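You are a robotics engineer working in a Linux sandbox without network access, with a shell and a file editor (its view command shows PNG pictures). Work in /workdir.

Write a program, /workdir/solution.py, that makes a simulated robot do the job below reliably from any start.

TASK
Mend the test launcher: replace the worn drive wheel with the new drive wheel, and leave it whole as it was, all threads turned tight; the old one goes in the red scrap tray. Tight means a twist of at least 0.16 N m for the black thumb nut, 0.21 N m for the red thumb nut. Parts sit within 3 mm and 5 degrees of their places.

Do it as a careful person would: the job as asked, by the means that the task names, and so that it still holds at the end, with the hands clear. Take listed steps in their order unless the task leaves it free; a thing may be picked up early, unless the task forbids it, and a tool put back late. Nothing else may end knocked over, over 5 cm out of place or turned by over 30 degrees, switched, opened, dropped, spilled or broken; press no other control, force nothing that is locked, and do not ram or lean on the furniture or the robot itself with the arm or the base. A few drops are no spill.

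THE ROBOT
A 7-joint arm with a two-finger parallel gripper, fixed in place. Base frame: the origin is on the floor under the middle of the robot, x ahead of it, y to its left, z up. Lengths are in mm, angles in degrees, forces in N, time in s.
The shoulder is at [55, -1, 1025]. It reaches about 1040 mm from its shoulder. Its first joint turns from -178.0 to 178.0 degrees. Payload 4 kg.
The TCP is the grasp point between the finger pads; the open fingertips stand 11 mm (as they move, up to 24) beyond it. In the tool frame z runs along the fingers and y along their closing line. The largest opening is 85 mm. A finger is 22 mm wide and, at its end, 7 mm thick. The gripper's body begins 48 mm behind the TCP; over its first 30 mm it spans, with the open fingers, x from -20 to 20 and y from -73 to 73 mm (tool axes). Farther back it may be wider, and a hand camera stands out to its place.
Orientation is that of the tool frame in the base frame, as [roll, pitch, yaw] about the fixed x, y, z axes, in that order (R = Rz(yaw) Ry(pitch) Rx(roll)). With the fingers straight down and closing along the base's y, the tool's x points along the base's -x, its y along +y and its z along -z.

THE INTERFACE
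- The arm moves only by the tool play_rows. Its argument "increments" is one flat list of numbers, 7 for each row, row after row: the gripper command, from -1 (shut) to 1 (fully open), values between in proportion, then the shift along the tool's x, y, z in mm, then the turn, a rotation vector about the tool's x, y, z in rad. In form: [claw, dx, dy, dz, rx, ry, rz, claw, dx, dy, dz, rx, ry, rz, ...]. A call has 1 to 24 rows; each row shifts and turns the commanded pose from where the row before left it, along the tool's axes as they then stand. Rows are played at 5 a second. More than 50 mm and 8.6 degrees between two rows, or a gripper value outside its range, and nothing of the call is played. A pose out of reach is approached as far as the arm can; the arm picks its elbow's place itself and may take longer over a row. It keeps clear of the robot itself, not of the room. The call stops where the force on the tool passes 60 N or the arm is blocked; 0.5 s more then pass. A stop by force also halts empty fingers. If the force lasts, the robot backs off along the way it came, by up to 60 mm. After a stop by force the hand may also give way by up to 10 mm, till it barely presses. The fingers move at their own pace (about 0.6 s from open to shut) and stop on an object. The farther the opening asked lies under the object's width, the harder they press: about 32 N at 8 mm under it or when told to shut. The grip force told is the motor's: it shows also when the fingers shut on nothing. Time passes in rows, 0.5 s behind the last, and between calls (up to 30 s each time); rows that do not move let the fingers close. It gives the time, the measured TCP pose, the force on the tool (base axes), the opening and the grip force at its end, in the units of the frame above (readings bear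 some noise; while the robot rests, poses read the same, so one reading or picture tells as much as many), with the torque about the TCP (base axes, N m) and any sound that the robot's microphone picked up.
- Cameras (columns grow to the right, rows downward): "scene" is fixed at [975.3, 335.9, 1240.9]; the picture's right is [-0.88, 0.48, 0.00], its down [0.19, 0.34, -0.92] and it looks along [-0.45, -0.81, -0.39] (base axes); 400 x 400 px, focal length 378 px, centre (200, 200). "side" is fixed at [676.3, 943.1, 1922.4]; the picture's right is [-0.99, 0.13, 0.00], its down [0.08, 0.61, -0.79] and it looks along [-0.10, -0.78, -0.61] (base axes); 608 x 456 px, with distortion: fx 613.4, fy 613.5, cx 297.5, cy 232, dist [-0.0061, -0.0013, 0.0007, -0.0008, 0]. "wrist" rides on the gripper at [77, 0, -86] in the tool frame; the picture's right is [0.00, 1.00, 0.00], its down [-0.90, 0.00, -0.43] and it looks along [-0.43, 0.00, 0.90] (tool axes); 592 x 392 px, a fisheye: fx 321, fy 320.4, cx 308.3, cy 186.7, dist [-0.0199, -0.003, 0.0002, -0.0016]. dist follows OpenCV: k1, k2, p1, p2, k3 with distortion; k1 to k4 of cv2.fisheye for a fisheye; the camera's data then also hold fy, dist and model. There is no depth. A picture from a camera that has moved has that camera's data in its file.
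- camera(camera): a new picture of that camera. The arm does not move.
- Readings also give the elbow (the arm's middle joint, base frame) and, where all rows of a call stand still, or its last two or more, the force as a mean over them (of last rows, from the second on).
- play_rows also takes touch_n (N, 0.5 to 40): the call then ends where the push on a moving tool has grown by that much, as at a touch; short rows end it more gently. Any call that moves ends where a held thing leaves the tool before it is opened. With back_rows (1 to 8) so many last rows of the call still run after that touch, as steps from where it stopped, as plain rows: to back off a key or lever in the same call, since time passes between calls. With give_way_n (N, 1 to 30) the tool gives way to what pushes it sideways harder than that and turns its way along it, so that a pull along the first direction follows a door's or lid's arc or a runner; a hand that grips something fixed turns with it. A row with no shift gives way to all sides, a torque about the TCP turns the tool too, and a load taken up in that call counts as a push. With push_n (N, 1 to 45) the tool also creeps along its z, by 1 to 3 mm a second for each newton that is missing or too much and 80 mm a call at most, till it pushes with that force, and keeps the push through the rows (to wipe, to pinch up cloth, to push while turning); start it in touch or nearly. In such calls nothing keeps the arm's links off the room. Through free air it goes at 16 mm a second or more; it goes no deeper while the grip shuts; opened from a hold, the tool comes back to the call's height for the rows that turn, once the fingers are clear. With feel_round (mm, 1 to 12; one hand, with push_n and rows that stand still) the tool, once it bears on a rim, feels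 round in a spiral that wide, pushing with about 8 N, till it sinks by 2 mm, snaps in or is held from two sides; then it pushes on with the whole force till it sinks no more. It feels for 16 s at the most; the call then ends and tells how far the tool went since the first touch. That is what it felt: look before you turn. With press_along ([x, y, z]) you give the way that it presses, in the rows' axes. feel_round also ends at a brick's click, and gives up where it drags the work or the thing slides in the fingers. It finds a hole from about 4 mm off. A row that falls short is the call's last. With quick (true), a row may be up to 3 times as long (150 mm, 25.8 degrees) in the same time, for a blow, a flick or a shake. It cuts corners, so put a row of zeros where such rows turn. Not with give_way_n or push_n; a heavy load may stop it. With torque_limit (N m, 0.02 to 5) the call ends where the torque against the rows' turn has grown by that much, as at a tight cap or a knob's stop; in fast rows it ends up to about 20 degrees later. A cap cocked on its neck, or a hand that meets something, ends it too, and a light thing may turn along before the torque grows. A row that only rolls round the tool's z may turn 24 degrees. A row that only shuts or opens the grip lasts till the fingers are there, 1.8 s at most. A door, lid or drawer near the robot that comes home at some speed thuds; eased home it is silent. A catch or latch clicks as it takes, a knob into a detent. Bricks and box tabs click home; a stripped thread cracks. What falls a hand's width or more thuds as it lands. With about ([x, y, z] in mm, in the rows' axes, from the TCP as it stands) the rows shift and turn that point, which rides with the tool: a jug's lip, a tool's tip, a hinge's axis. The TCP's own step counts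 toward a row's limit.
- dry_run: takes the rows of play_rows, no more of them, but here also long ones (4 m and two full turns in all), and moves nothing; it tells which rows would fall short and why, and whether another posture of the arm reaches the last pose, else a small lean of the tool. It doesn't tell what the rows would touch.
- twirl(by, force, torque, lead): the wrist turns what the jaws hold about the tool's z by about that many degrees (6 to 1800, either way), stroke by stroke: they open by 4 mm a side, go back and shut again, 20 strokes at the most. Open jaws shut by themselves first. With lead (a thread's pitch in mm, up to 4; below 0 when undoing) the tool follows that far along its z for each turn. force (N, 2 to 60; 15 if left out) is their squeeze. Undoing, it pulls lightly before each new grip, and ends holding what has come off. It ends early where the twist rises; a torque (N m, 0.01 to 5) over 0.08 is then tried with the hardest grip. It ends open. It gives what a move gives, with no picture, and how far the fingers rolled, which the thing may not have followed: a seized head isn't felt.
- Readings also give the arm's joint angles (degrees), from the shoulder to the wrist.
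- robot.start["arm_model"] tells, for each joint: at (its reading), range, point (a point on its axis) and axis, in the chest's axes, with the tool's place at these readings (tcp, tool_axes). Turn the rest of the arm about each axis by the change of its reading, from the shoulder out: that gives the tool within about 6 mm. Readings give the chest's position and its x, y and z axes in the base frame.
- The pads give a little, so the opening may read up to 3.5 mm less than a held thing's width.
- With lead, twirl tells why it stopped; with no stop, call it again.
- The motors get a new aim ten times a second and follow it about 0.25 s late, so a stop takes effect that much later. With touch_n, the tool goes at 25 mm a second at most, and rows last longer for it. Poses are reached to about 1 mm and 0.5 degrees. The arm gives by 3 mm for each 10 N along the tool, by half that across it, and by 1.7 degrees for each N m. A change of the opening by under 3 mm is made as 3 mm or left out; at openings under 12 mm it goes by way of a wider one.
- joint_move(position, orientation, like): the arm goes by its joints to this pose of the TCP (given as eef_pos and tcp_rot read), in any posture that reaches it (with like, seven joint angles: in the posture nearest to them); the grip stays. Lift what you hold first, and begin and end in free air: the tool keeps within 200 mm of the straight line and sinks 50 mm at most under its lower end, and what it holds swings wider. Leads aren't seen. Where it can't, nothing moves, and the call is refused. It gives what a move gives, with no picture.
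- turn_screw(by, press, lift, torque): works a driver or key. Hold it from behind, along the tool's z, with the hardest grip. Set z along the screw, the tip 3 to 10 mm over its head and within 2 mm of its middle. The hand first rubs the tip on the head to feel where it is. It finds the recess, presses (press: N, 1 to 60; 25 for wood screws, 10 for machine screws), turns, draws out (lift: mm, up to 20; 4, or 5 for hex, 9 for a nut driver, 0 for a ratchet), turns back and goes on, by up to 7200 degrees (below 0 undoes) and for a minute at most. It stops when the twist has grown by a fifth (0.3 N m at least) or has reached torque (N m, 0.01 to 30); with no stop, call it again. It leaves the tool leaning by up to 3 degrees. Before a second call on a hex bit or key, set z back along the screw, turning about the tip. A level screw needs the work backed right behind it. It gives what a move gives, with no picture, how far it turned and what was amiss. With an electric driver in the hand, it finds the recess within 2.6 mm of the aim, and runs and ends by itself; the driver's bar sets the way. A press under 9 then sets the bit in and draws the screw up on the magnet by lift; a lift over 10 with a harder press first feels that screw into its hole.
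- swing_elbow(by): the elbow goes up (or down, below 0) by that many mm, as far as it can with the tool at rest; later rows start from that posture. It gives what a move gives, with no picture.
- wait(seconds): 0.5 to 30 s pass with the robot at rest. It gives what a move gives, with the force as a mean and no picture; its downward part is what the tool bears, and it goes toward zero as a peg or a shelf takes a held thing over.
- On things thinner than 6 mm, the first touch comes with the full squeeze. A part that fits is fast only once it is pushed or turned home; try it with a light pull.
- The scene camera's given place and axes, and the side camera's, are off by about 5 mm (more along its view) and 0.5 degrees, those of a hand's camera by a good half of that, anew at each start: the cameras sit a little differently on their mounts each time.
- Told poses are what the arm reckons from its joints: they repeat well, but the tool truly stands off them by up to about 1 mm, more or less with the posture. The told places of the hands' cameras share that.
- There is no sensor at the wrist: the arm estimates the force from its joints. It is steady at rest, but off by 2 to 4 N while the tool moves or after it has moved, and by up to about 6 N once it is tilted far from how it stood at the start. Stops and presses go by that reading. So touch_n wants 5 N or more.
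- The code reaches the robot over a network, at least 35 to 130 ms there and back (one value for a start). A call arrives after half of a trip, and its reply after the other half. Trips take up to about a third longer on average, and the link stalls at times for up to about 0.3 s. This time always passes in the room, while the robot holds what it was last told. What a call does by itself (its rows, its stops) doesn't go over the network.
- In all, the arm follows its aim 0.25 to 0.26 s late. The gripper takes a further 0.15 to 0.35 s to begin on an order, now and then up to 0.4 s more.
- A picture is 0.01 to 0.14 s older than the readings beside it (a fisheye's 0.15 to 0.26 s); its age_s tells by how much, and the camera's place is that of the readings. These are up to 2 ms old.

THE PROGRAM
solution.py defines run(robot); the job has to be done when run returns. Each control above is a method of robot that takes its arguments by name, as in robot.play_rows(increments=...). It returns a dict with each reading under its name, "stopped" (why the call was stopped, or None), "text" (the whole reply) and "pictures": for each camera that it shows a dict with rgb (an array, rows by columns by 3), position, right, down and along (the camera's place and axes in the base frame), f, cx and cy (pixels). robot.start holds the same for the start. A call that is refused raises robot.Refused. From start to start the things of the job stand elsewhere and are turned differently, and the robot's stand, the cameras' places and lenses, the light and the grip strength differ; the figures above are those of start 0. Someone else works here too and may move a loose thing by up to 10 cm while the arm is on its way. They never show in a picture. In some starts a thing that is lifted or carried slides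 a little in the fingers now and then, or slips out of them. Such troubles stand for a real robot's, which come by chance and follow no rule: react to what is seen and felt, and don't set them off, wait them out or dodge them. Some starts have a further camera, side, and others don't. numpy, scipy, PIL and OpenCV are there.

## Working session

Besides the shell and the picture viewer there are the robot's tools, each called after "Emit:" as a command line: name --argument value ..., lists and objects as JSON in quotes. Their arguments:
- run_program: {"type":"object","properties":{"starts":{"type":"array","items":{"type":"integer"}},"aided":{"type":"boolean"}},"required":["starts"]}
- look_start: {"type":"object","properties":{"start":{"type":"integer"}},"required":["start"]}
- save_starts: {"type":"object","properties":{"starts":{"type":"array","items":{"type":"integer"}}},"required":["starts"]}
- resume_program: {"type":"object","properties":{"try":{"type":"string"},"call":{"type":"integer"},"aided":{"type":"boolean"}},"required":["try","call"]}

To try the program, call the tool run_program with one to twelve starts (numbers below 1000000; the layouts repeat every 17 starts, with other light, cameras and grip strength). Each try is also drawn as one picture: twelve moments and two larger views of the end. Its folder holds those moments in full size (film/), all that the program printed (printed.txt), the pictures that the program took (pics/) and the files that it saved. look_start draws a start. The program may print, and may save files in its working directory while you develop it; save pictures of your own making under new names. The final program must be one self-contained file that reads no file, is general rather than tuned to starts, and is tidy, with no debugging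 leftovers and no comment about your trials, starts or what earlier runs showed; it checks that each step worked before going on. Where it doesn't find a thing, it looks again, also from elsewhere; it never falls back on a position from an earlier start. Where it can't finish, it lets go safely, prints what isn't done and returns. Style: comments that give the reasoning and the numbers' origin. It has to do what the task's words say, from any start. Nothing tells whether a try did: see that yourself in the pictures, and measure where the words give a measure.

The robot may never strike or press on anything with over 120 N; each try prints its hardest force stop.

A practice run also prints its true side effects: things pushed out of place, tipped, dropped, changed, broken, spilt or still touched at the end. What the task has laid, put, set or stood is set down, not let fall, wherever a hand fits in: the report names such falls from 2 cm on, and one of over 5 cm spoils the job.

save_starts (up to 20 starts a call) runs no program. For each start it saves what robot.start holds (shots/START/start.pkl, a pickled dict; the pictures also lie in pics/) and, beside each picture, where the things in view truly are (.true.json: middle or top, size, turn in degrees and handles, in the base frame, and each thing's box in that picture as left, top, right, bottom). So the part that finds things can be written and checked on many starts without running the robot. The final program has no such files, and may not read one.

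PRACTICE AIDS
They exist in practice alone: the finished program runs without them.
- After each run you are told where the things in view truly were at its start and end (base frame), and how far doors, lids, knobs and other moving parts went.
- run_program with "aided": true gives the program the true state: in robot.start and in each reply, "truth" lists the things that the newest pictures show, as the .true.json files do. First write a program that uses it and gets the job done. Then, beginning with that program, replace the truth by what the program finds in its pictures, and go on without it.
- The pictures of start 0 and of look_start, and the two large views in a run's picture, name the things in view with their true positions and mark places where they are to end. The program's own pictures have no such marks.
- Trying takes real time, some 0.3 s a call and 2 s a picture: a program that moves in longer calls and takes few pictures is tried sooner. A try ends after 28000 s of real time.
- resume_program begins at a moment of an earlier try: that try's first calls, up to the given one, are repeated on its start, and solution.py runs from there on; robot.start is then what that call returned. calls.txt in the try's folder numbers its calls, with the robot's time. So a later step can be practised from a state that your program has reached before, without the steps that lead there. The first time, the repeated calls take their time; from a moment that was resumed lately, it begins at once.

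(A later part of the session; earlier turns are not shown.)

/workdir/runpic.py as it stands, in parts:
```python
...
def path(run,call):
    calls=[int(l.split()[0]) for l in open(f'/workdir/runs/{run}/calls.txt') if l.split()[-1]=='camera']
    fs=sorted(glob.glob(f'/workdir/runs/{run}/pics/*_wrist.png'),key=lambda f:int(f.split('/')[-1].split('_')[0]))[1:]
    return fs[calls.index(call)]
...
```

Emit:
run_program --starts '[152,153,154,155,156,157,158,159,160,161,162,163]' --aided false

```text
start 152: the program ran to its end; ended at 1314 s after 672 calls; force stops 0; side effects: none; picture: runs/042_start152/film.png
truly, at the start (base frame, mm): wheel guard middle [488.0, -488.0, 860.0], turned -135.0 degrees; drive wheel middle [517.0, -459.0, 814.0], turned -135.0 degrees; drive wheel middle [583.0, -581.0, 751.0], turned -124.0 degrees; black thumb nut middle [517.0, -459.0, 833.0], turned -135.0 degrees; red thumb nut middle [559.0, -417.0, 863.0], turned -135.0 degrees; black thumb nut middle [459.0, -517.0, 833.0], turned -135.0 degrees; red thumb nut middle [417.0, -559.0, 863.0], turned -135.0 degrees; worn drive wheel middle [459.0, -517.0, 814.0], turned -135.0 degrees; red scrap tray top [622.0, -283.0, 743.0], turned -135.0 degrees
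truly, at the end (base frame, mm): wheel guard middle [487.0, -488.0, 860.0], turned -135.0 degrees; drive wheel middle [517.0, -459.0, 814.0], turned -135.0 degrees; drive wheel middle [459.0, -517.0, 814.0], turned 157.0 degrees; black thumb nut middle [517.0, -459.0, 833.0], turned -135.0 degrees; red thumb nut middle [559.0, -417.0, 863.0], turned -103.0 degrees; black thumb nut middle [459.0, -517.0, 833.0], turned 168.0 degrees; red thumb nut middle [417.0, -559.0, 863.0], turned 152.0 degrees; worn drive wheel middle [622.0, -283.0, 755.0], turned 150.0 degrees; red scrap tray top [622.0, -283.0, 743.0], turned -135.0 degrees; scrap tray middle [622.0, -283.0, 755.0], turned -135.0 degrees
Step: find the launcher, the new wheel and the tray.
Step: take off the red nuts and the guard.
Step: take the worn wheel off and put it in the tray.
Step: fit the new wheel and tighten the black nuts.
Trying again: stopped in row 5: the held thing left the tool; the commanded pose is now the measured one.
Step: fit the guard and tighten the red nuts.
Trying again: the guard stops 5 mm off its place.
Done: the launcher is whole and tight with its new wheel; the worn one is in the tray.

start 153: the program ran to its end; ended at 1197 s after 571 calls; force stops 0; side effects: none; picture: runs/042_start153/film.png
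truly, at the start (base frame, mm): wheel guard middle [594.0, -382.0, 860.0], turned -135.0 degrees; drive wheel middle [623.0, -353.0, 814.0], turned -135.0 degrees; drive wheel middle [512.0, -620.0, 751.0], turned 77.0 degrees; black thumb nut middle [623.0, -353.0, 833.0], turned -135.0 degrees; red thumb nut middle [665.0, -311.0, 863.0], turned -135.0 degrees; black thumb nut middle [565.0, -411.0, 833.0], turned -135.0 degrees; red thumb nut middle [523.0, -453.0, 863.0], turned -135.0 degrees; worn drive wheel middle [565.0, -411.0, 814.0], turned -135.0 degrees; red scrap tray top [717.0, -246.0, 745.0], turned 148.0 degrees
truly, at the end (base frame, mm): wheel guard middle [593.0, -383.0, 860.0], turned -135.0 degrees; drive wheel middle [623.0, -353.0, 814.0], turned -135.0 degrees; drive wheel middle [565.0, -411.0, 814.0], turned 137.0 degrees; black thumb nut middle [623.0, -353.0, 833.0], turned -135.0 degrees; red thumb nut middle [665.0, -311.0, 863.0], turned 120.0 degrees; black thumb nut middle [565.0, -411.0, 833.0], turned -128.0 degrees; red thumb nut middle [523.0, -453.0, 863.0], turned -173.0 degrees; worn drive wheel middle [717.0, -245.0, 757.0], turned -121.0 degrees; red scrap tray top [717.0, -246.0, 745.0], turned 148.0 degrees; scrap tray middle [718.0, -246.0, 757.0], turned 148.0 degrees; leaflet middle [890.0, -568.0, 873.0], turned -134.0 degrees
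Step: find the launcher, the new wheel and the tray.
Step: take off the red nuts and the guard.
Step: take the worn wheel off and put it in the tray.
Step: fit the new wheel and tighten the black nuts.
Step: fit the guard and tighten the red nuts.
Done: the launcher is whole and tight with its new wheel; the worn one is in the tray.

start 154: the program ran to its end; ended at 1195 s after 586 calls; force stops 0; side effects: none; picture: runs/042_start154/film.png
truly, at the start (base frame, mm): wheel guard middle [523.0, -382.0, 860.0], turned -135.0 degrees; drive wheel middle [552.0, -353.0, 814.0], turned -135.0 degrees; drive wheel middle [353.0, -525.0, 751.0], turned 78.0 degrees; black thumb nut middle [552.0, -353.0, 833.0], turned -135.0 degrees; red thumb nut middle [594.0, -311.0, 863.0], turned -135.0 degrees; black thumb nut middle [494.0, -411.0, 833.0], turned -135.0 degrees; red thumb nut middle [453.0, -453.0, 863.0], turned -135.0 degrees; worn drive wheel middle [494.0, -411.0, 814.0], turned -135.0 degrees; red scrap tray top [658.0, -177.0, 743.0], turned -135.0 degrees
truly, at the end (base frame, mm): wheel guard middle [524.0, -381.0, 860.0], turned -135.0 degrees; drive wheel middle [552.0, -353.0, 814.0], turned -135.0 degrees; drive wheel middle [494.0, -411.0, 814.0], turned 138.0 degrees; black thumb nut middle [552.0, -353.0, 833.0], turned -135.0 degrees; red thumb nut middle [594.0, -311.0, 863.0], turned 131.0 degrees; black thumb nut middle [494.0, -411.0, 833.0], turned -132.0 degrees; red thumb nut middle [453.0, -453.0, 863.0], turned -174.0 degrees; worn drive wheel middle [659.0, -177.0, 755.0], turned 150.0 degrees; red scrap tray top [658.0, -177.0, 743.0], turned -135.0 degrees; leaflet middle [603.0, -578.0, 873.0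], turned -125.0 degrees
Step: find the launcher, the new wheel and the tray.
Step: take off the red nuts and the guard.
Step: take the worn wheel off and put it in the tray.
Step: fit the new wheel and tighten the black nuts.
Step: fit the guard and tighten the red nuts.
Done: the launcher is whole and tight with its new wheel; the worn one is in the tray.

start 155: the program ran to its end; ended at 1157 s after 573 calls; force stops 0; side effects: none; picture: runs/042_start155/film.png
truly, at the start (base frame, mm): wheel guard middle [488.0, -488.0, 860.0], turned -135.0 degrees; drive wheel middle [517.0, -459.0, 814.0], turned -135.0 degrees; drive wheel middle [281.0, -554.0, 751.0], turned 163.0 degrees; black thumb nut middle [517.0, -459.0, 833.0], turned -135.0 degrees; red thumb nut middle [559.0, -417.0, 863.0], turned -135.0 degrees; black thumb nut middle [459.0, -517.0, 833.0], turned -135.0 degrees; red thumb nut middle [417.0, -559.0, 863.0], turned -135.0 degrees; worn drive wheel middle [459.0, -517.0, 814.0], turned -135.0 degrees; red scrap tray top [634.0, -383.0, 747.0], turned 135.0 degrees
truly, at the end (base frame, mm): wheel guard middle [487.0, -488.0, 860.0], turned -135.0 degrees; drive wheel middle [517.0, -459.0, 814.0], turned -135.0 degrees; drive wheel middle [459.0, -517.0, 814.0], turned 162.0 degrees; black thumb nut middle [517.0, -459.0, 833.0], turned -135.0 degrees; red thumb nut middle [559.0, -417.0, 863.0], turned -109.0 degrees; black thumb nut middle [459.0, -517.0, 833.0], turned -149.0 degrees; red thumb nut middle [417.0, -559.0, 863.0], turned 167.0 degrees; worn drive wheel middle [635.0, -382.0, 759.0], turned -120.0 degrees; red scrap tray top [634.0, -383.0, 747.0], turned 135.0 degrees; scrap tray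 middle [635.0, -382.0, 759.0], turned 135.0 degrees; leaflet middle [774.0, -605.0, 873.0], turned -152.0 degrees
Step: find the launcher, the new wheel and the tray.
Step: take off the red nuts and the guard.
Step: take the worn wheel off and put it in the tray.
Step: fit the new wheel and tighten the black nuts.
Step: fit the guard and tighten the red nuts.
Done: the launcher is whole and tight with its new wheel; the worn one is in the tray.

start 156: the program ran to its end; ended at 1255 s after 617 calls; force stops 0; side effects: none; picture: runs/042_start156/film.png
truly, at the start (base frame, mm): wheel guard middle [417.0, -347.0, 860.0], turned -135.0 degrees; drive wheel middle [446.0, -318.0, 814.0], turned -135.0 degrees; drive wheel middle [247.0, -522.0, 751.0], turned 170.0 degrees; red thumb nut middle [488.0, -276.0, 863.0], turned -135.0 degrees; red thumb nut middle [346.0, -417.0, 863.0], turned -135.0 degrees; worn drive wheel middle [388.0, -376.0, 814.0], turned -135.0 degrees; red scrap tray top [552.0, -142.0, 743.0], turned -135.0 degrees
truly, at the end (base frame, mm): wheel guard middle [418.0, -347.0, 860.0], turned -135.0 degrees; drive wheel middle [446.0, -318.0, 814.0], turned -135.0 degrees; drive wheel middle [388.0, -376.0, 814.0], turned 124.0 degrees; red thumb nut middle [488.0, -276.0, 863.0], turned -178.0 degrees; red thumb nut middle [346.0, -417.0, 863.0], turned -163.0 degrees; worn drive wheel middle [551.0, -141.0, 755.0], turned 150.0 degrees; red scrap tray top [552.0, -142.0, 743.0], turned -135.0 degrees; leaflet middle [564.0, -631.0, 873.0], turned -152.0 degrees
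Step: find the launcher, the new wheel and the tray.
Step: take off the red nuts and the guard.
Step: take the worn wheel off and put it in the tray.
Step: fit the new wheel and tighten the black nuts.
Trying again: stopped in row 3: the held thing left the tool; the commanded pose is now the measured one.
Step: fit the guard and tighten the red nuts.
Done: the launcher is whole and tight with its new wheel; the worn one is in the tray.

start 157: the program ran to its end; ended at 1223 s after 612 calls; force stops 0; side effects: none; picture: runs/042_start157/film.png
truly, at the start (base frame, mm): wheel guard middle [452.0, -382.0, 860.0], turned -135.0 degrees; drive wheel middle [481.0, -353.0, 814.0], turned -135.0 degrees; drive wheel middle [380.0, -584.0, 751.0], turned -139.0 degrees; black thumb nut middle [481.0, -353.0, 833.0], turned -135.0 degrees; red thumb nut middle [523.0, -311.0, 863.0], turned -135.0 degrees; black thumb nut middle [423.0, -411.0, 833.0], turned -135.0 degrees; red thumb nut middle [382.0, -453.0, 863.0], turned -135.0 degrees; worn drive wheel middle [423.0, -411.0, 814.0], turned -135.0 degrees; red scrap tray top [587.0, -177.0, 743.0], turned -135.0 degrees
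truly, at the end (base frame, mm): wheel guard middle [453.0, -381.0, 860.0], turned -135.0 degrees; drive wheel middle [481.0, -353.0, 814.0], turned -135.0 degrees; drive wheel middle [423.0, -411.0, 814.0], turned -139.0 degrees; black thumb nut middle [481.0, -353.0, 833.0], turned -135.0 degrees; red thumb nut middle [523.0, -311.0, 863.0], turned -178.0 degrees; black thumb nut middle [423.0, -411.0, 833.0], turned -110.0 degrees; red thumb nut middle [382.0, -453.0, 863.0], turned -180.0 degrees; worn drive wheel middle [587.0, -177.0, 755.0], turned 135.0 degrees; red scrap tray top [587.0, -177.0, 743.0], turned -135.0 degrees; leaflet middle [591.0, -601.0, 873.0], turned -130.0 degrees
Step: find the launcher, the new wheel and the tray.
Step: take off the red nuts and the guard.
Step: take the worn wheel off and put it in the tray.
Step: fit the new wheel and tighten the black nuts.
Step: fit the guard and tighten the red nuts.
Done: the launcher is whole and tight with its new wheel; the worn one is in the tray.

start 158: the program ran to its end; ended at 1237 s after 608 calls; force stops 0; side effects: none; picture: runs/042_start158/film.png
truly, at the start (base frame, mm): wheel guard middle [594.0, -382.0, 860.0], turned -135.0 degrees; drive wheel middle [623.0, -353.0, 814.0], turned -135.0 degrees; drive wheel middle [404.0, -522.0, 751.0], turned -166.0 degrees; black thumb nut middle [623.0, -353.0, 833.0], turned -135.0 degrees; red thumb nut middle [665.0, -311.0, 863.0], turned -135.0 degrees; black thumb nut middle [565.0, -411.0, 833.0], turned -135.0 degrees; red thumb nut middle [523.0, -453.0, 863.0], turned -135.0 degrees; worn drive wheel middle [565.0, -411.0, 814.0], turned -135.0 degrees; red scrap tray top [728.0, -251.0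, 745.0], turned -25.0 degrees
truly, at the end (base frame, mm): wheel guard middle [594.0, -381.0, 860.0], turned -135.0 degrees; drive wheel middle [623.0, -353.0, 814.0], turned -135.0 degrees; drive wheel middle [565.0, -411.0, 814.0], turned -165.0 degrees; black thumb nut middle [623.0, -353.0, 833.0], turned -135.0 degrees; red thumb nut middle [665.0, -311.0, 863.0], turned 139.0 degrees; black thumb nut middle [565.0, -411.0, 833.0], turned -143.0 degrees; red thumb nut middle [523.0, -453.0, 863.0], turned -110.0 degrees; worn drive wheel middle [729.0, -252.0, 757.0], turned -90.0 degrees; red scrap tray top [728.0, -251.0, 745.0], turned -25.0 degrees; scrap tray middle [728.0, -251.0, 757.0], turned -25.0 degrees; leaflet middle [894.0, -496.0, 873.0], turned -129.0 degrees
Step: find the launcher, the new wheel and the tray.
Step: take off the red nuts and the guard.
Step: take the worn wheel off and put it in the tray.
Step: fit the new wheel and tighten the black nuts.
Step: fit the guard and tighten the red nuts.
Done: the launcher is whole and tight with its new wheel; the worn one is in the tray.

start 159: the program ran to its end; ended at 1230 s after 609 calls; force stops 0; side effects: none; picture: runs/042_start159/film.png
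truly, at the start (base frame, mm): wheel guard middle [452.0, -311.0, 860.0], turned -135.0 degrees; drive wheel middle [481.0, -282.0, 814.0], turned -135.0 degrees; drive wheel middle [231.0, -505.0, 751.0], turned -148.0 degrees; black thumb nut middle [481.0, -282.0, 833.0], turned -135.0 degrees; red thumb nut middle [523.0, -241.0, 863.0], turned -135.0 degrees; black thumb nut middle [423.0, -340.0, 833.0], turned -135.0 degrees; red thumb nut middle [382.0, -382.0, 863.0], turned -135.0 degrees; worn drive wheel middle [423.0, -340.0, 814.0], turned -135.0 degrees; red scrap tray top [587.0, -106.0, 743.0], turned -135.0 degrees
truly, at the end (base frame, mm): wheel guard middle [452.0, -312.0, 860.0], turned -135.0 degrees; drive wheel middle [481.0, -282.0, 814.0], turned -135.0 degrees; drive wheel middle [423.0, -340.0, 814.0], turned -118.0 degrees; black thumb nut middle [481.0, -282.0, 833.0], turned -135.0 degrees; red thumb nut middle [523.0, -241.0, 863.0], turned 139.0 degrees; black thumb nut middle [423.0, -340.0, 833.0], turned -136.0 degrees; red thumb nut middle [382.0, -382.0, 863.0], turned -147.0 degrees; worn drive wheel middle [587.0, -106.0, 755.0], turned 155.0 degrees; red scrap tray top [587.0, -106.0, 743.0], turned -135.0 degrees; leaflet middle [669.0, -467.0, 873.0], turned -145.0 degrees
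Step: find the launcher, the new wheel and the tray.
Step: take off the red nuts and the guard.
Step: take the worn wheel off and put it in the tray.
Step: fit the new wheel and tighten the black nuts.
Step: fit the guard and tighten the red nuts.
Done: the launcher is whole and tight with its new wheel; the worn one is in the tray.

start 160: the program ran to its end; ended at 1226 s after 593 calls; force stops 0; side effects: none; picture: runs/042_start160/film.png
truly, at the start (base frame, mm): wheel guard middle [523.0, -453.0, 860.0], turned -135.0 degrees; drive wheel middle [552.0, -424.0, 814.0], turned -135.0 degrees; drive wheel middle [379.0, -578.0, 751.0], turned 176.0 degrees; black thumb nut middle [552.0, -424.0, 833.0], turned -135.0 degrees; red thumb nut middle [594.0, -382.0, 863.0], turned -135.0 degrees; black thumb nut middle [494.0, -482.0, 833.0], turned -135.0 degrees; red thumb nut middle [452.0, -523.0, 863.0], turned -135.0 degrees; worn drive wheel middle [494.0, -482.0, 814.0], turned -135.0 degrees; red scrap tray top [658.0, -248.0, 743.0], turned -135.0 degrees; scrap tray middle [658.0, -248.0, 755.0], turned -135.0 degrees; leaflet middle [681.0, -556.0, 873.0], turned -131.0 degrees; used cork middle [794.0, -98.0, 753.0], turned 15.0 degrees
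truly, at the end (base frame, mm): wheel guard middle [522.0, -453.0, 860.0], turned -135.0 degrees; drive wheel middle [552.0, -424.0, 814.0], turned -135.0 degrees; drive wheel middle [494.0, -482.0, 814.0], turned -155.0 degrees; black thumb nut middle [552.0, -424.0, 833.0], turned -135.0 degrees; red thumb nut middle [594.0, -382.0, 863.0], turned -170.0 degrees; black thumb nut middle [494.0, -482.0, 833.0], turned -98.0 degrees; red thumb nut middle [452.0, -523.0, 863.0], turned 163.0 degrees; worn drive wheel middle [658.0, -247.0, 755.0], turned 150.0 degrees; red scrap tray top [658.0, -248.0, 743.0], turned -135.0 degrees; leaflet middle [681.0, -556.0, 873.0], turned -131.0 degrees; scrap tray middle [658.0, -248.0, 755.0], turned -135.0 degrees
Step: find the launcher, the new wheel and the tray.
Step: take off the red nuts and the guard.
Step: take the worn wheel off and put it in the tray.
Step: fit the new wheel and tighten the black nuts.
Step: fit the guard and tighten the red nuts.
Done: the launcher is whole and tight with its new wheel; the worn one is in the tray.

start 161: the program ran to its end; ended at 1171 s after 593 calls; force stops 0; side effects: none; picture: runs/042_start161/film.png
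truly, at the start (base frame, mm): wheel guard middle [488.0, -346.0, 860.0], turned -135.0 degrees; drive wheel middle [517.0, -317.0, 814.0], turned -135.0 degrees; drive wheel middle [307.0, -411.0, 751.0], turned -8.0 degrees; red thumb nut middle [559.0, -276.0, 863.0], turned -135.0 degrees; red thumb nut middle [417.0, -417.0, 863.0], turned -135.0 degrees; worn drive wheel middle [459.0, -375.0, 814.0], turned -135.0 degrees; red scrap tray top [622.0, -141.0, 743.0], turned -135.0 degrees
truly, at the end (base frame, mm): wheel guard middle [489.0, -346.0, 860.0], turned -135.0 degrees; drive wheel middle [517.0, -317.0, 814.0], turned -135.0 degrees; drive wheel middle [459.0, -376.0, 814.0], turned 112.0 degrees; red thumb nut middle [559.0, -276.0, 863.0], turned -150.0 degrees; red thumb nut middle [417.0, -417.0, 863.0], turned -161.0 degrees; worn drive wheel middle [622.0, -142.0, 755.0], turned 105.0 degrees; red scrap tray top [623.0, -141.0, 743.0], turned -135.0 degrees; leaflet middle [730.0, -426.0, 873.0], turned -156.0 degrees
Step: find the launcher, the new wheel and the tray.
Step: take off the red nuts and the guard.
Step: take the worn wheel off and put it in the tray.
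Step: fit the new wheel and tighten the black nuts.
Step: fit the guard and tighten the red nuts.
Done: the launcher is whole and tight with its new wheel; the worn one is in the tray.

start 162: the program ran to its end; ended at 1185 s after 598 calls; force stops 0; side effects: none; picture: runs/042_start162/film.png
truly, at the start (base frame, mm): wheel guard middle [382.0, -453.0, 860.0], turned -135.0 degrees; drive wheel middle [411.0, -424.0, 814.0], turned -135.0 degrees; drive wheel middle [420.0, -547.0, 751.0], turned 108.0 degrees; black thumb nut middle [411.0, -424.0, 833.0], turned -135.0 degrees; red thumb nut middle [452.0, -382.0, 863.0], turned -135.0 degrees; black thumb nut middle [353.0, -482.0, 833.0], turned -135.0 degrees; red thumb nut middle [311.0, -523.0, 863.0], turned -135.0 degrees; worn drive wheel middle [353.0, -482.0, 814.0], turned -135.0 degrees; red scrap tray top [516.0, -248.0, 743.0], turned -135.0 degrees; scrap tray middle [516.0, -248.0, 755.0], turned -135.0 degrees; used cork middle [653.0, -98.0, 753.0], turned 15.0 degrees; used frame middle [678.0, -91.0, 757.0], turned 15.0 degrees
truly, at the end (base frame, mm): wheel guard middle [382.0, -453.0, 860.0], turned -135.0 degrees; drive wheel middle [411.0, -424.0, 814.0], turned -135.0 degrees; drive wheel middle [353.0, -481.0, 814.0], turned 154.0 degrees; black thumb nut middle [411.0, -424.0, 833.0], turned -135.0 degrees; red thumb nut middle [452.0, -382.0, 863.0], turned 142.0 degrees; black thumb nut middle [353.0, -482.0, 833.0], turned 81.0 degrees; red thumb nut middle [311.0, -523.0, 863.0], turned -179.0 degrees; worn drive wheel middle [515.0, -247.0, 755.0], turned 135.0 degrees; red scrap tray top [516.0, -248.0, 743.0], turned -135.0 degrees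; leaflet middle [514.0, -746.0, 873.0], turned -129.0 degrees
Step: find the launcher, the new wheel and the tray.
Step: take off the red nuts and the guard.
Step: take the worn wheel off and put it in the tray.
Step: fit the new wheel and tighten the black nuts.
Step: fit the guard and tighten the red nuts.
Done: the launcher is whole and tight with its new wheel; the worn one is in the tray.

start 163: the program ran to its end; ended at 1208 s after 587 calls; force stops 0; side effects: none; picture: runs/042_start163/film.png
truly, at the start (base frame, mm): wheel guard middle [452.0, -382.0, 860.0], turned -135.0 degrees; drive wheel middle [481.0, -353.0, 814.0], turned -135.0 degrees; drive wheel middle [262.0, -421.0, 751.0], turned -177.0 degrees; black thumb nut middle [481.0, -353.0, 833.0], turned -135.0 degrees; red thumb nut middle [523.0, -311.0, 863.0], turned -135.0 degrees; black thumb nut middle [423.0, -411.0, 833.0], turned -135.0 degrees; red thumb nut middle [382.0, -453.0, 863.0], turned -135.0 degrees; worn drive wheel middle [423.0, -411.0, 814.0], turned -135.0 degrees; red scrap tray top [587.0, -177.0, 743.0], turned -135.0 degrees; scrap tray middle [587.0, -177.0, 755.0], turned -135.0 degrees
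truly, at the end (base frame, mm): wheel guard middle [453.0, -382.0, 860.0], turned -135.0 degrees; drive wheel middle [481.0, -353.0, 814.0], turned -135.0 degrees; drive wheel middle [423.0, -411.0, 814.0], turned -147.0 degrees; black thumb nut middle [481.0, -353.0, 833.0], turned -135.0 degrees; red thumb nut middle [523.0, -311.0, 863.0], turned 180.0 degrees; black thumb nut middle [423.0, -411.0, 833.0], turned -127.0 degrees; red thumb nut middle [382.0, -453.0, 863.0], turned 151.0 degrees; worn drive wheel middle [587.0, -176.0, 755.0], turned 154.0 degrees; red scrap tray top [587.0, -177.0, 743.0], turned -135.0 degrees; leaflet middle [596.0, -647.0, 873.0], turned -152.0 degrees
Step: find the launcher, the new wheel and the tray.
Step: take off the red nuts and the guard.
Step: take the worn wheel off and put it in the tray.
Step: fit the new wheel and tighten the black nuts.
Step: fit the guard and tighten the red nuts.
Done: the launcher is whole and tight with its new wheel; the worn one is in the tray.
```

```bash
cd /workdir && cmp solution.py v/final_039.py && cmp solution.py runs/042_start152/solution.py && echo "final file in place"
python3 -c "
from PIL import Image, ImageDraw
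import glob,os
for s in (152,156):
    fs=[f for f in sorted(glob.glob(f'runs/042_start{s}/pics/*_wrist.png')) if int(os.path.basename(f)[:3])>270]
    print(s,len(fs))
    W,H,C=444,294,4
    m=Image.new('RGB',(W*C,H*((len(fs)+C-1)//C)))
    for i,f in enumerate(fs):
        c=Image.open(f).convert('RGB').resize((W,H))
        ImageDraw.Draw(c).text((5,5),os.path.basename(f),fill=(255,255,0))
        m.paste(c,((i%C)*W,(i//C)*H))
    m.save(f'v/m{s}.png')
"
```

```text
final file in place
152 26
156 18
```

View /workdir/v/m152.png

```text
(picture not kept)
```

View /workdir/v/m156.png

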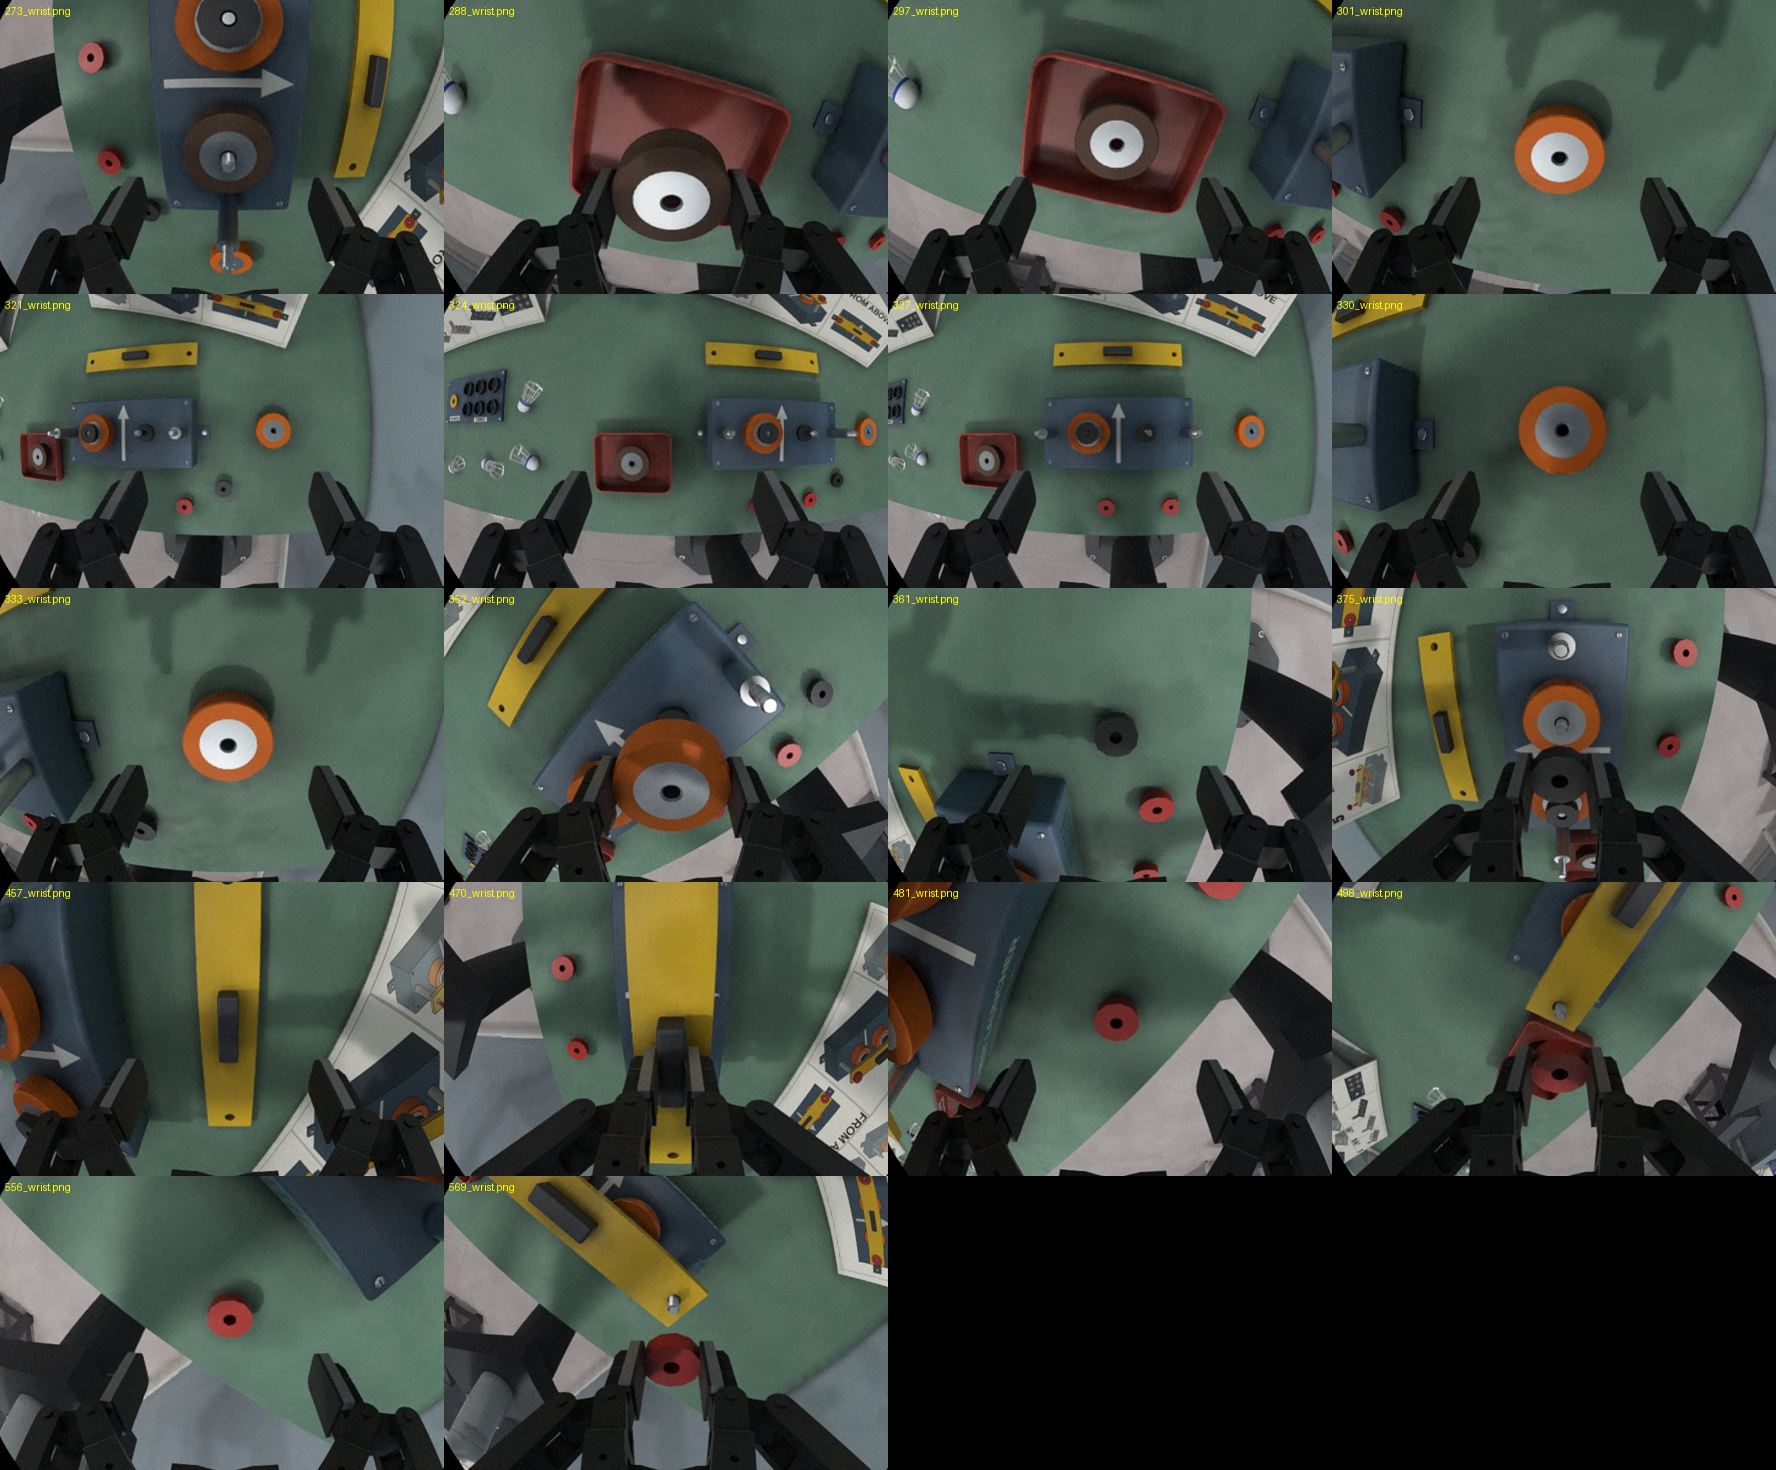

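```bash
cd /workdir && python3 -c "
from PIL import Image, ImageDraw
import glob,os
for s,lo in ((142,305),(146,340)):
    fs=[f for f in sorted(glob.glob(f'runs/039_start{s}/pics/*_wrist.png')) if int(os.path.basename(f)[:3])>lo]
    print(s,len(fs))
    W,H,C=370,245,5
    m=Image.new('RGB',(W*C,H*((len(fs)+C-1)//C)))
    for i,f in enumerate(fs):
        c=Image.open(f).convert('RGB').resize((W,H))
        ImageDraw.Draw(c).text((5,5),os.path.basename(f),fill=(255,255,0))
        m.paste(c,((i%C)*W,(i//C)*H))
    m.save(f'v/m{s}.png')
"; grep -c "Trying again" runs/039_start*/printed.txt runs/042_start*/printed.txt | grep -v ':0'; grep -L "^Done" runs/039_start*/printed.txt runs/042_start*/printed.txt; grep -nE "open\(|DEBUG|truth|pickle" solution.py; cmp solution.py v/final_039.py && echo final
```

```text
142 19
146 11
runs/039_start141/printed.txt:1
runs/039_start142/printed.txt:3
runs/039_start144/printed.txt:1
runs/039_start146/printed.txt:1
runs/042_start152/printed.txt:2
runs/042_start156/printed.txt:1
final
```

View /workdir/v/m142.png

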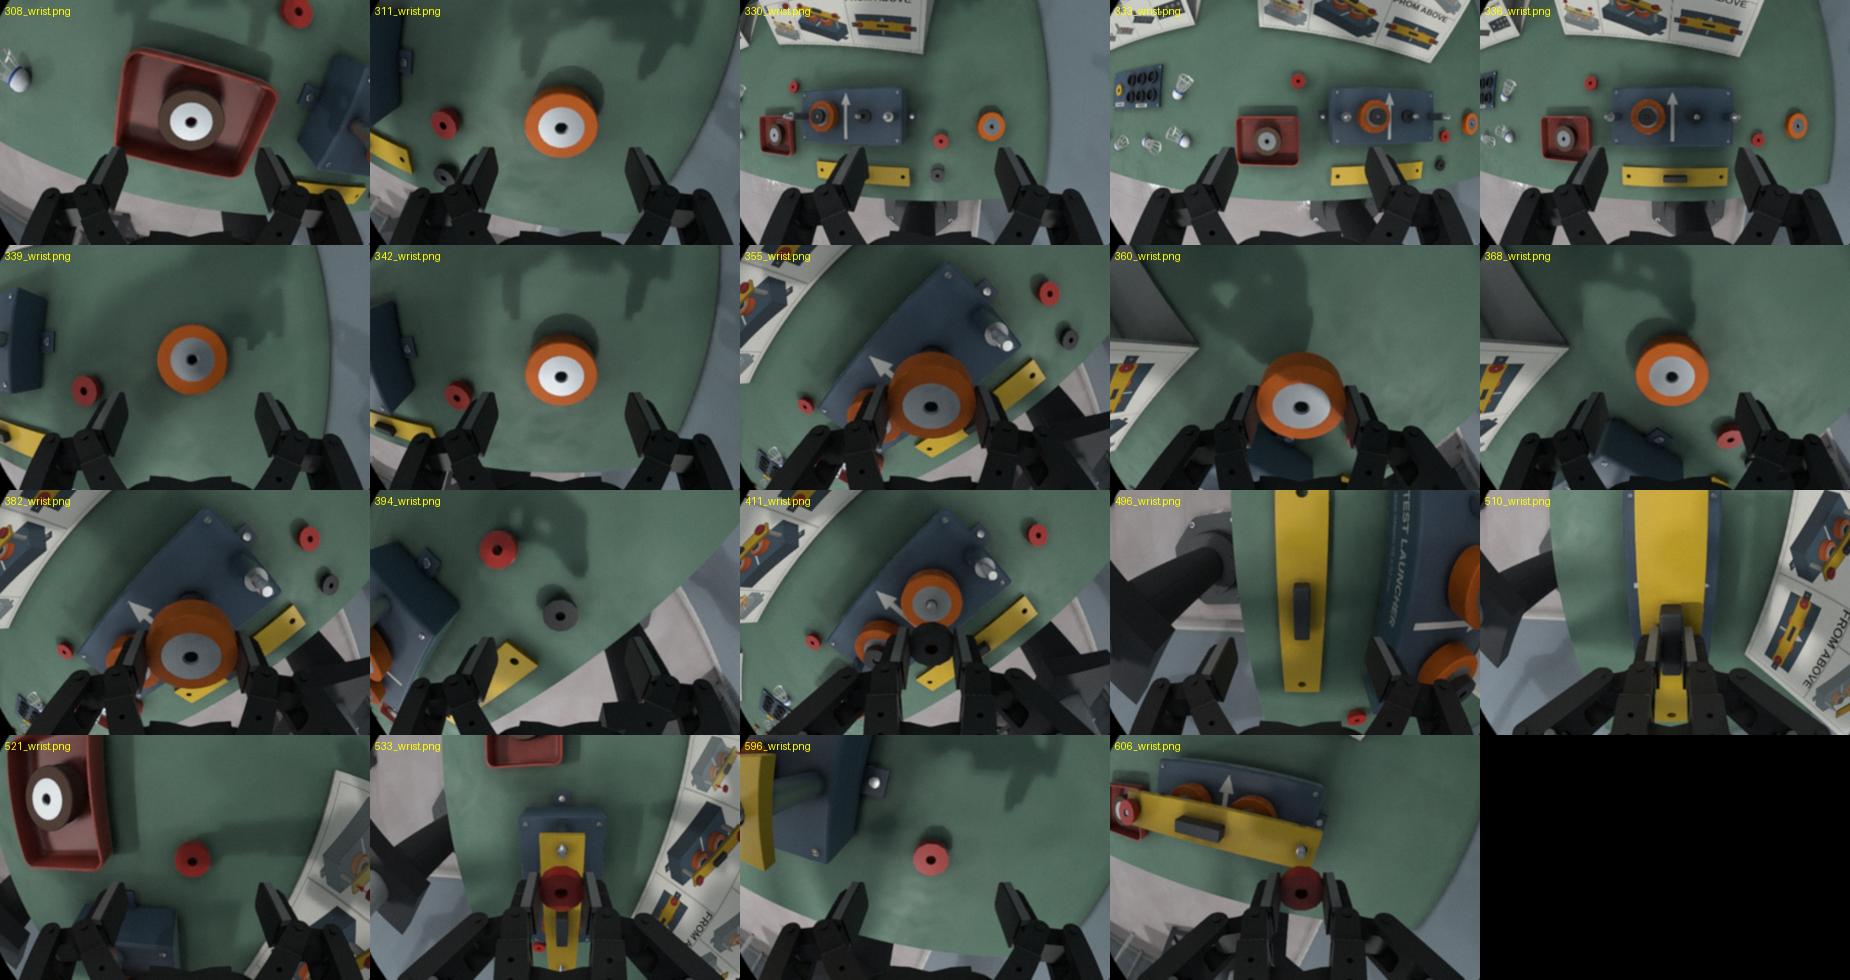

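View /workdir/v/m146.png

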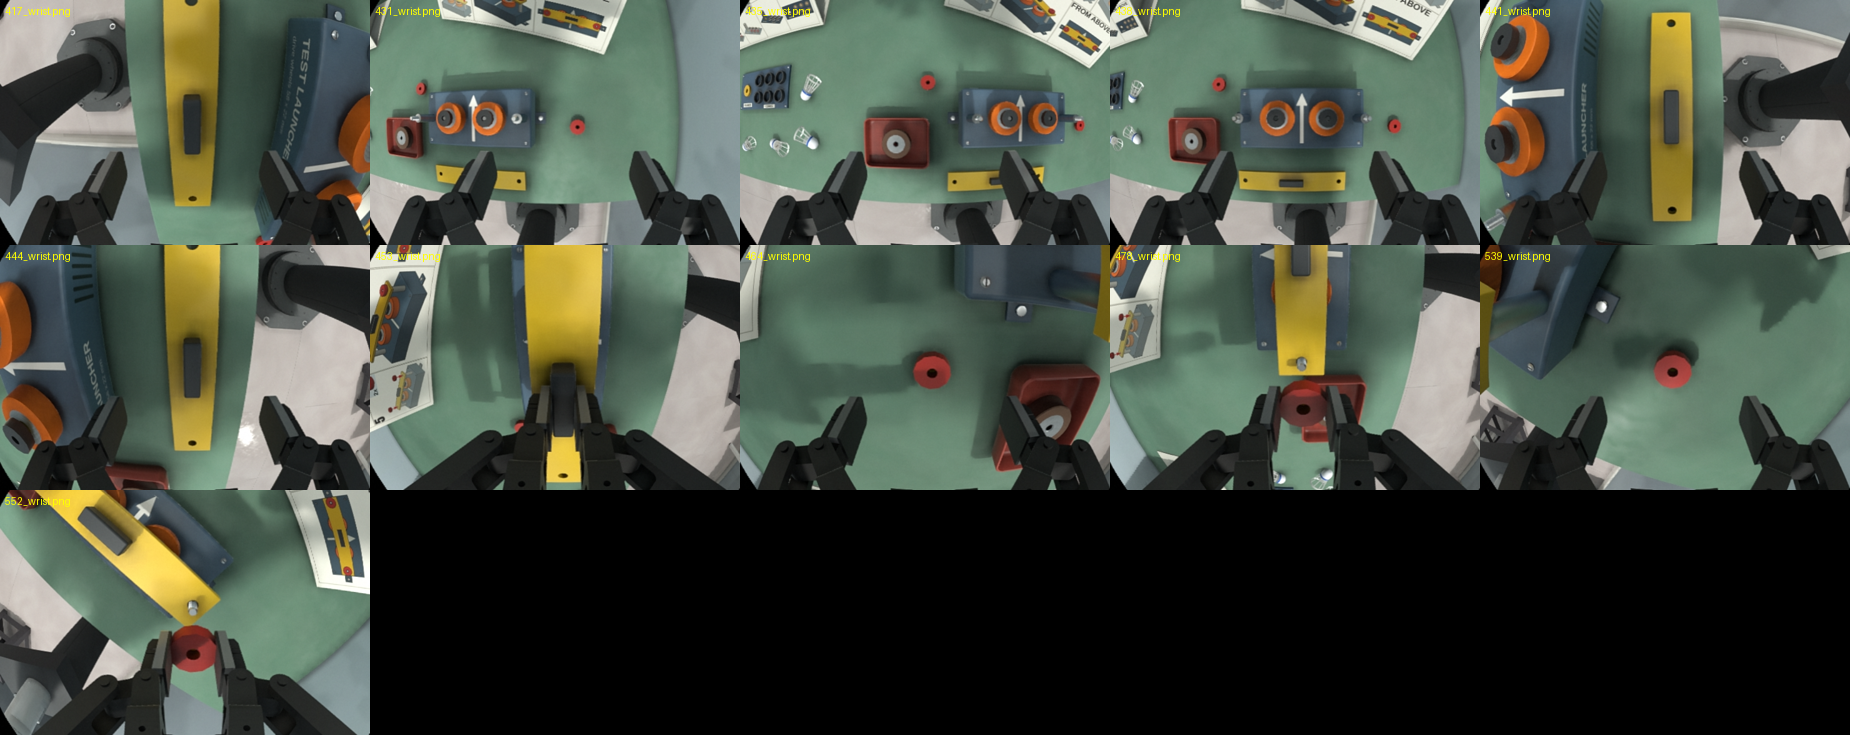

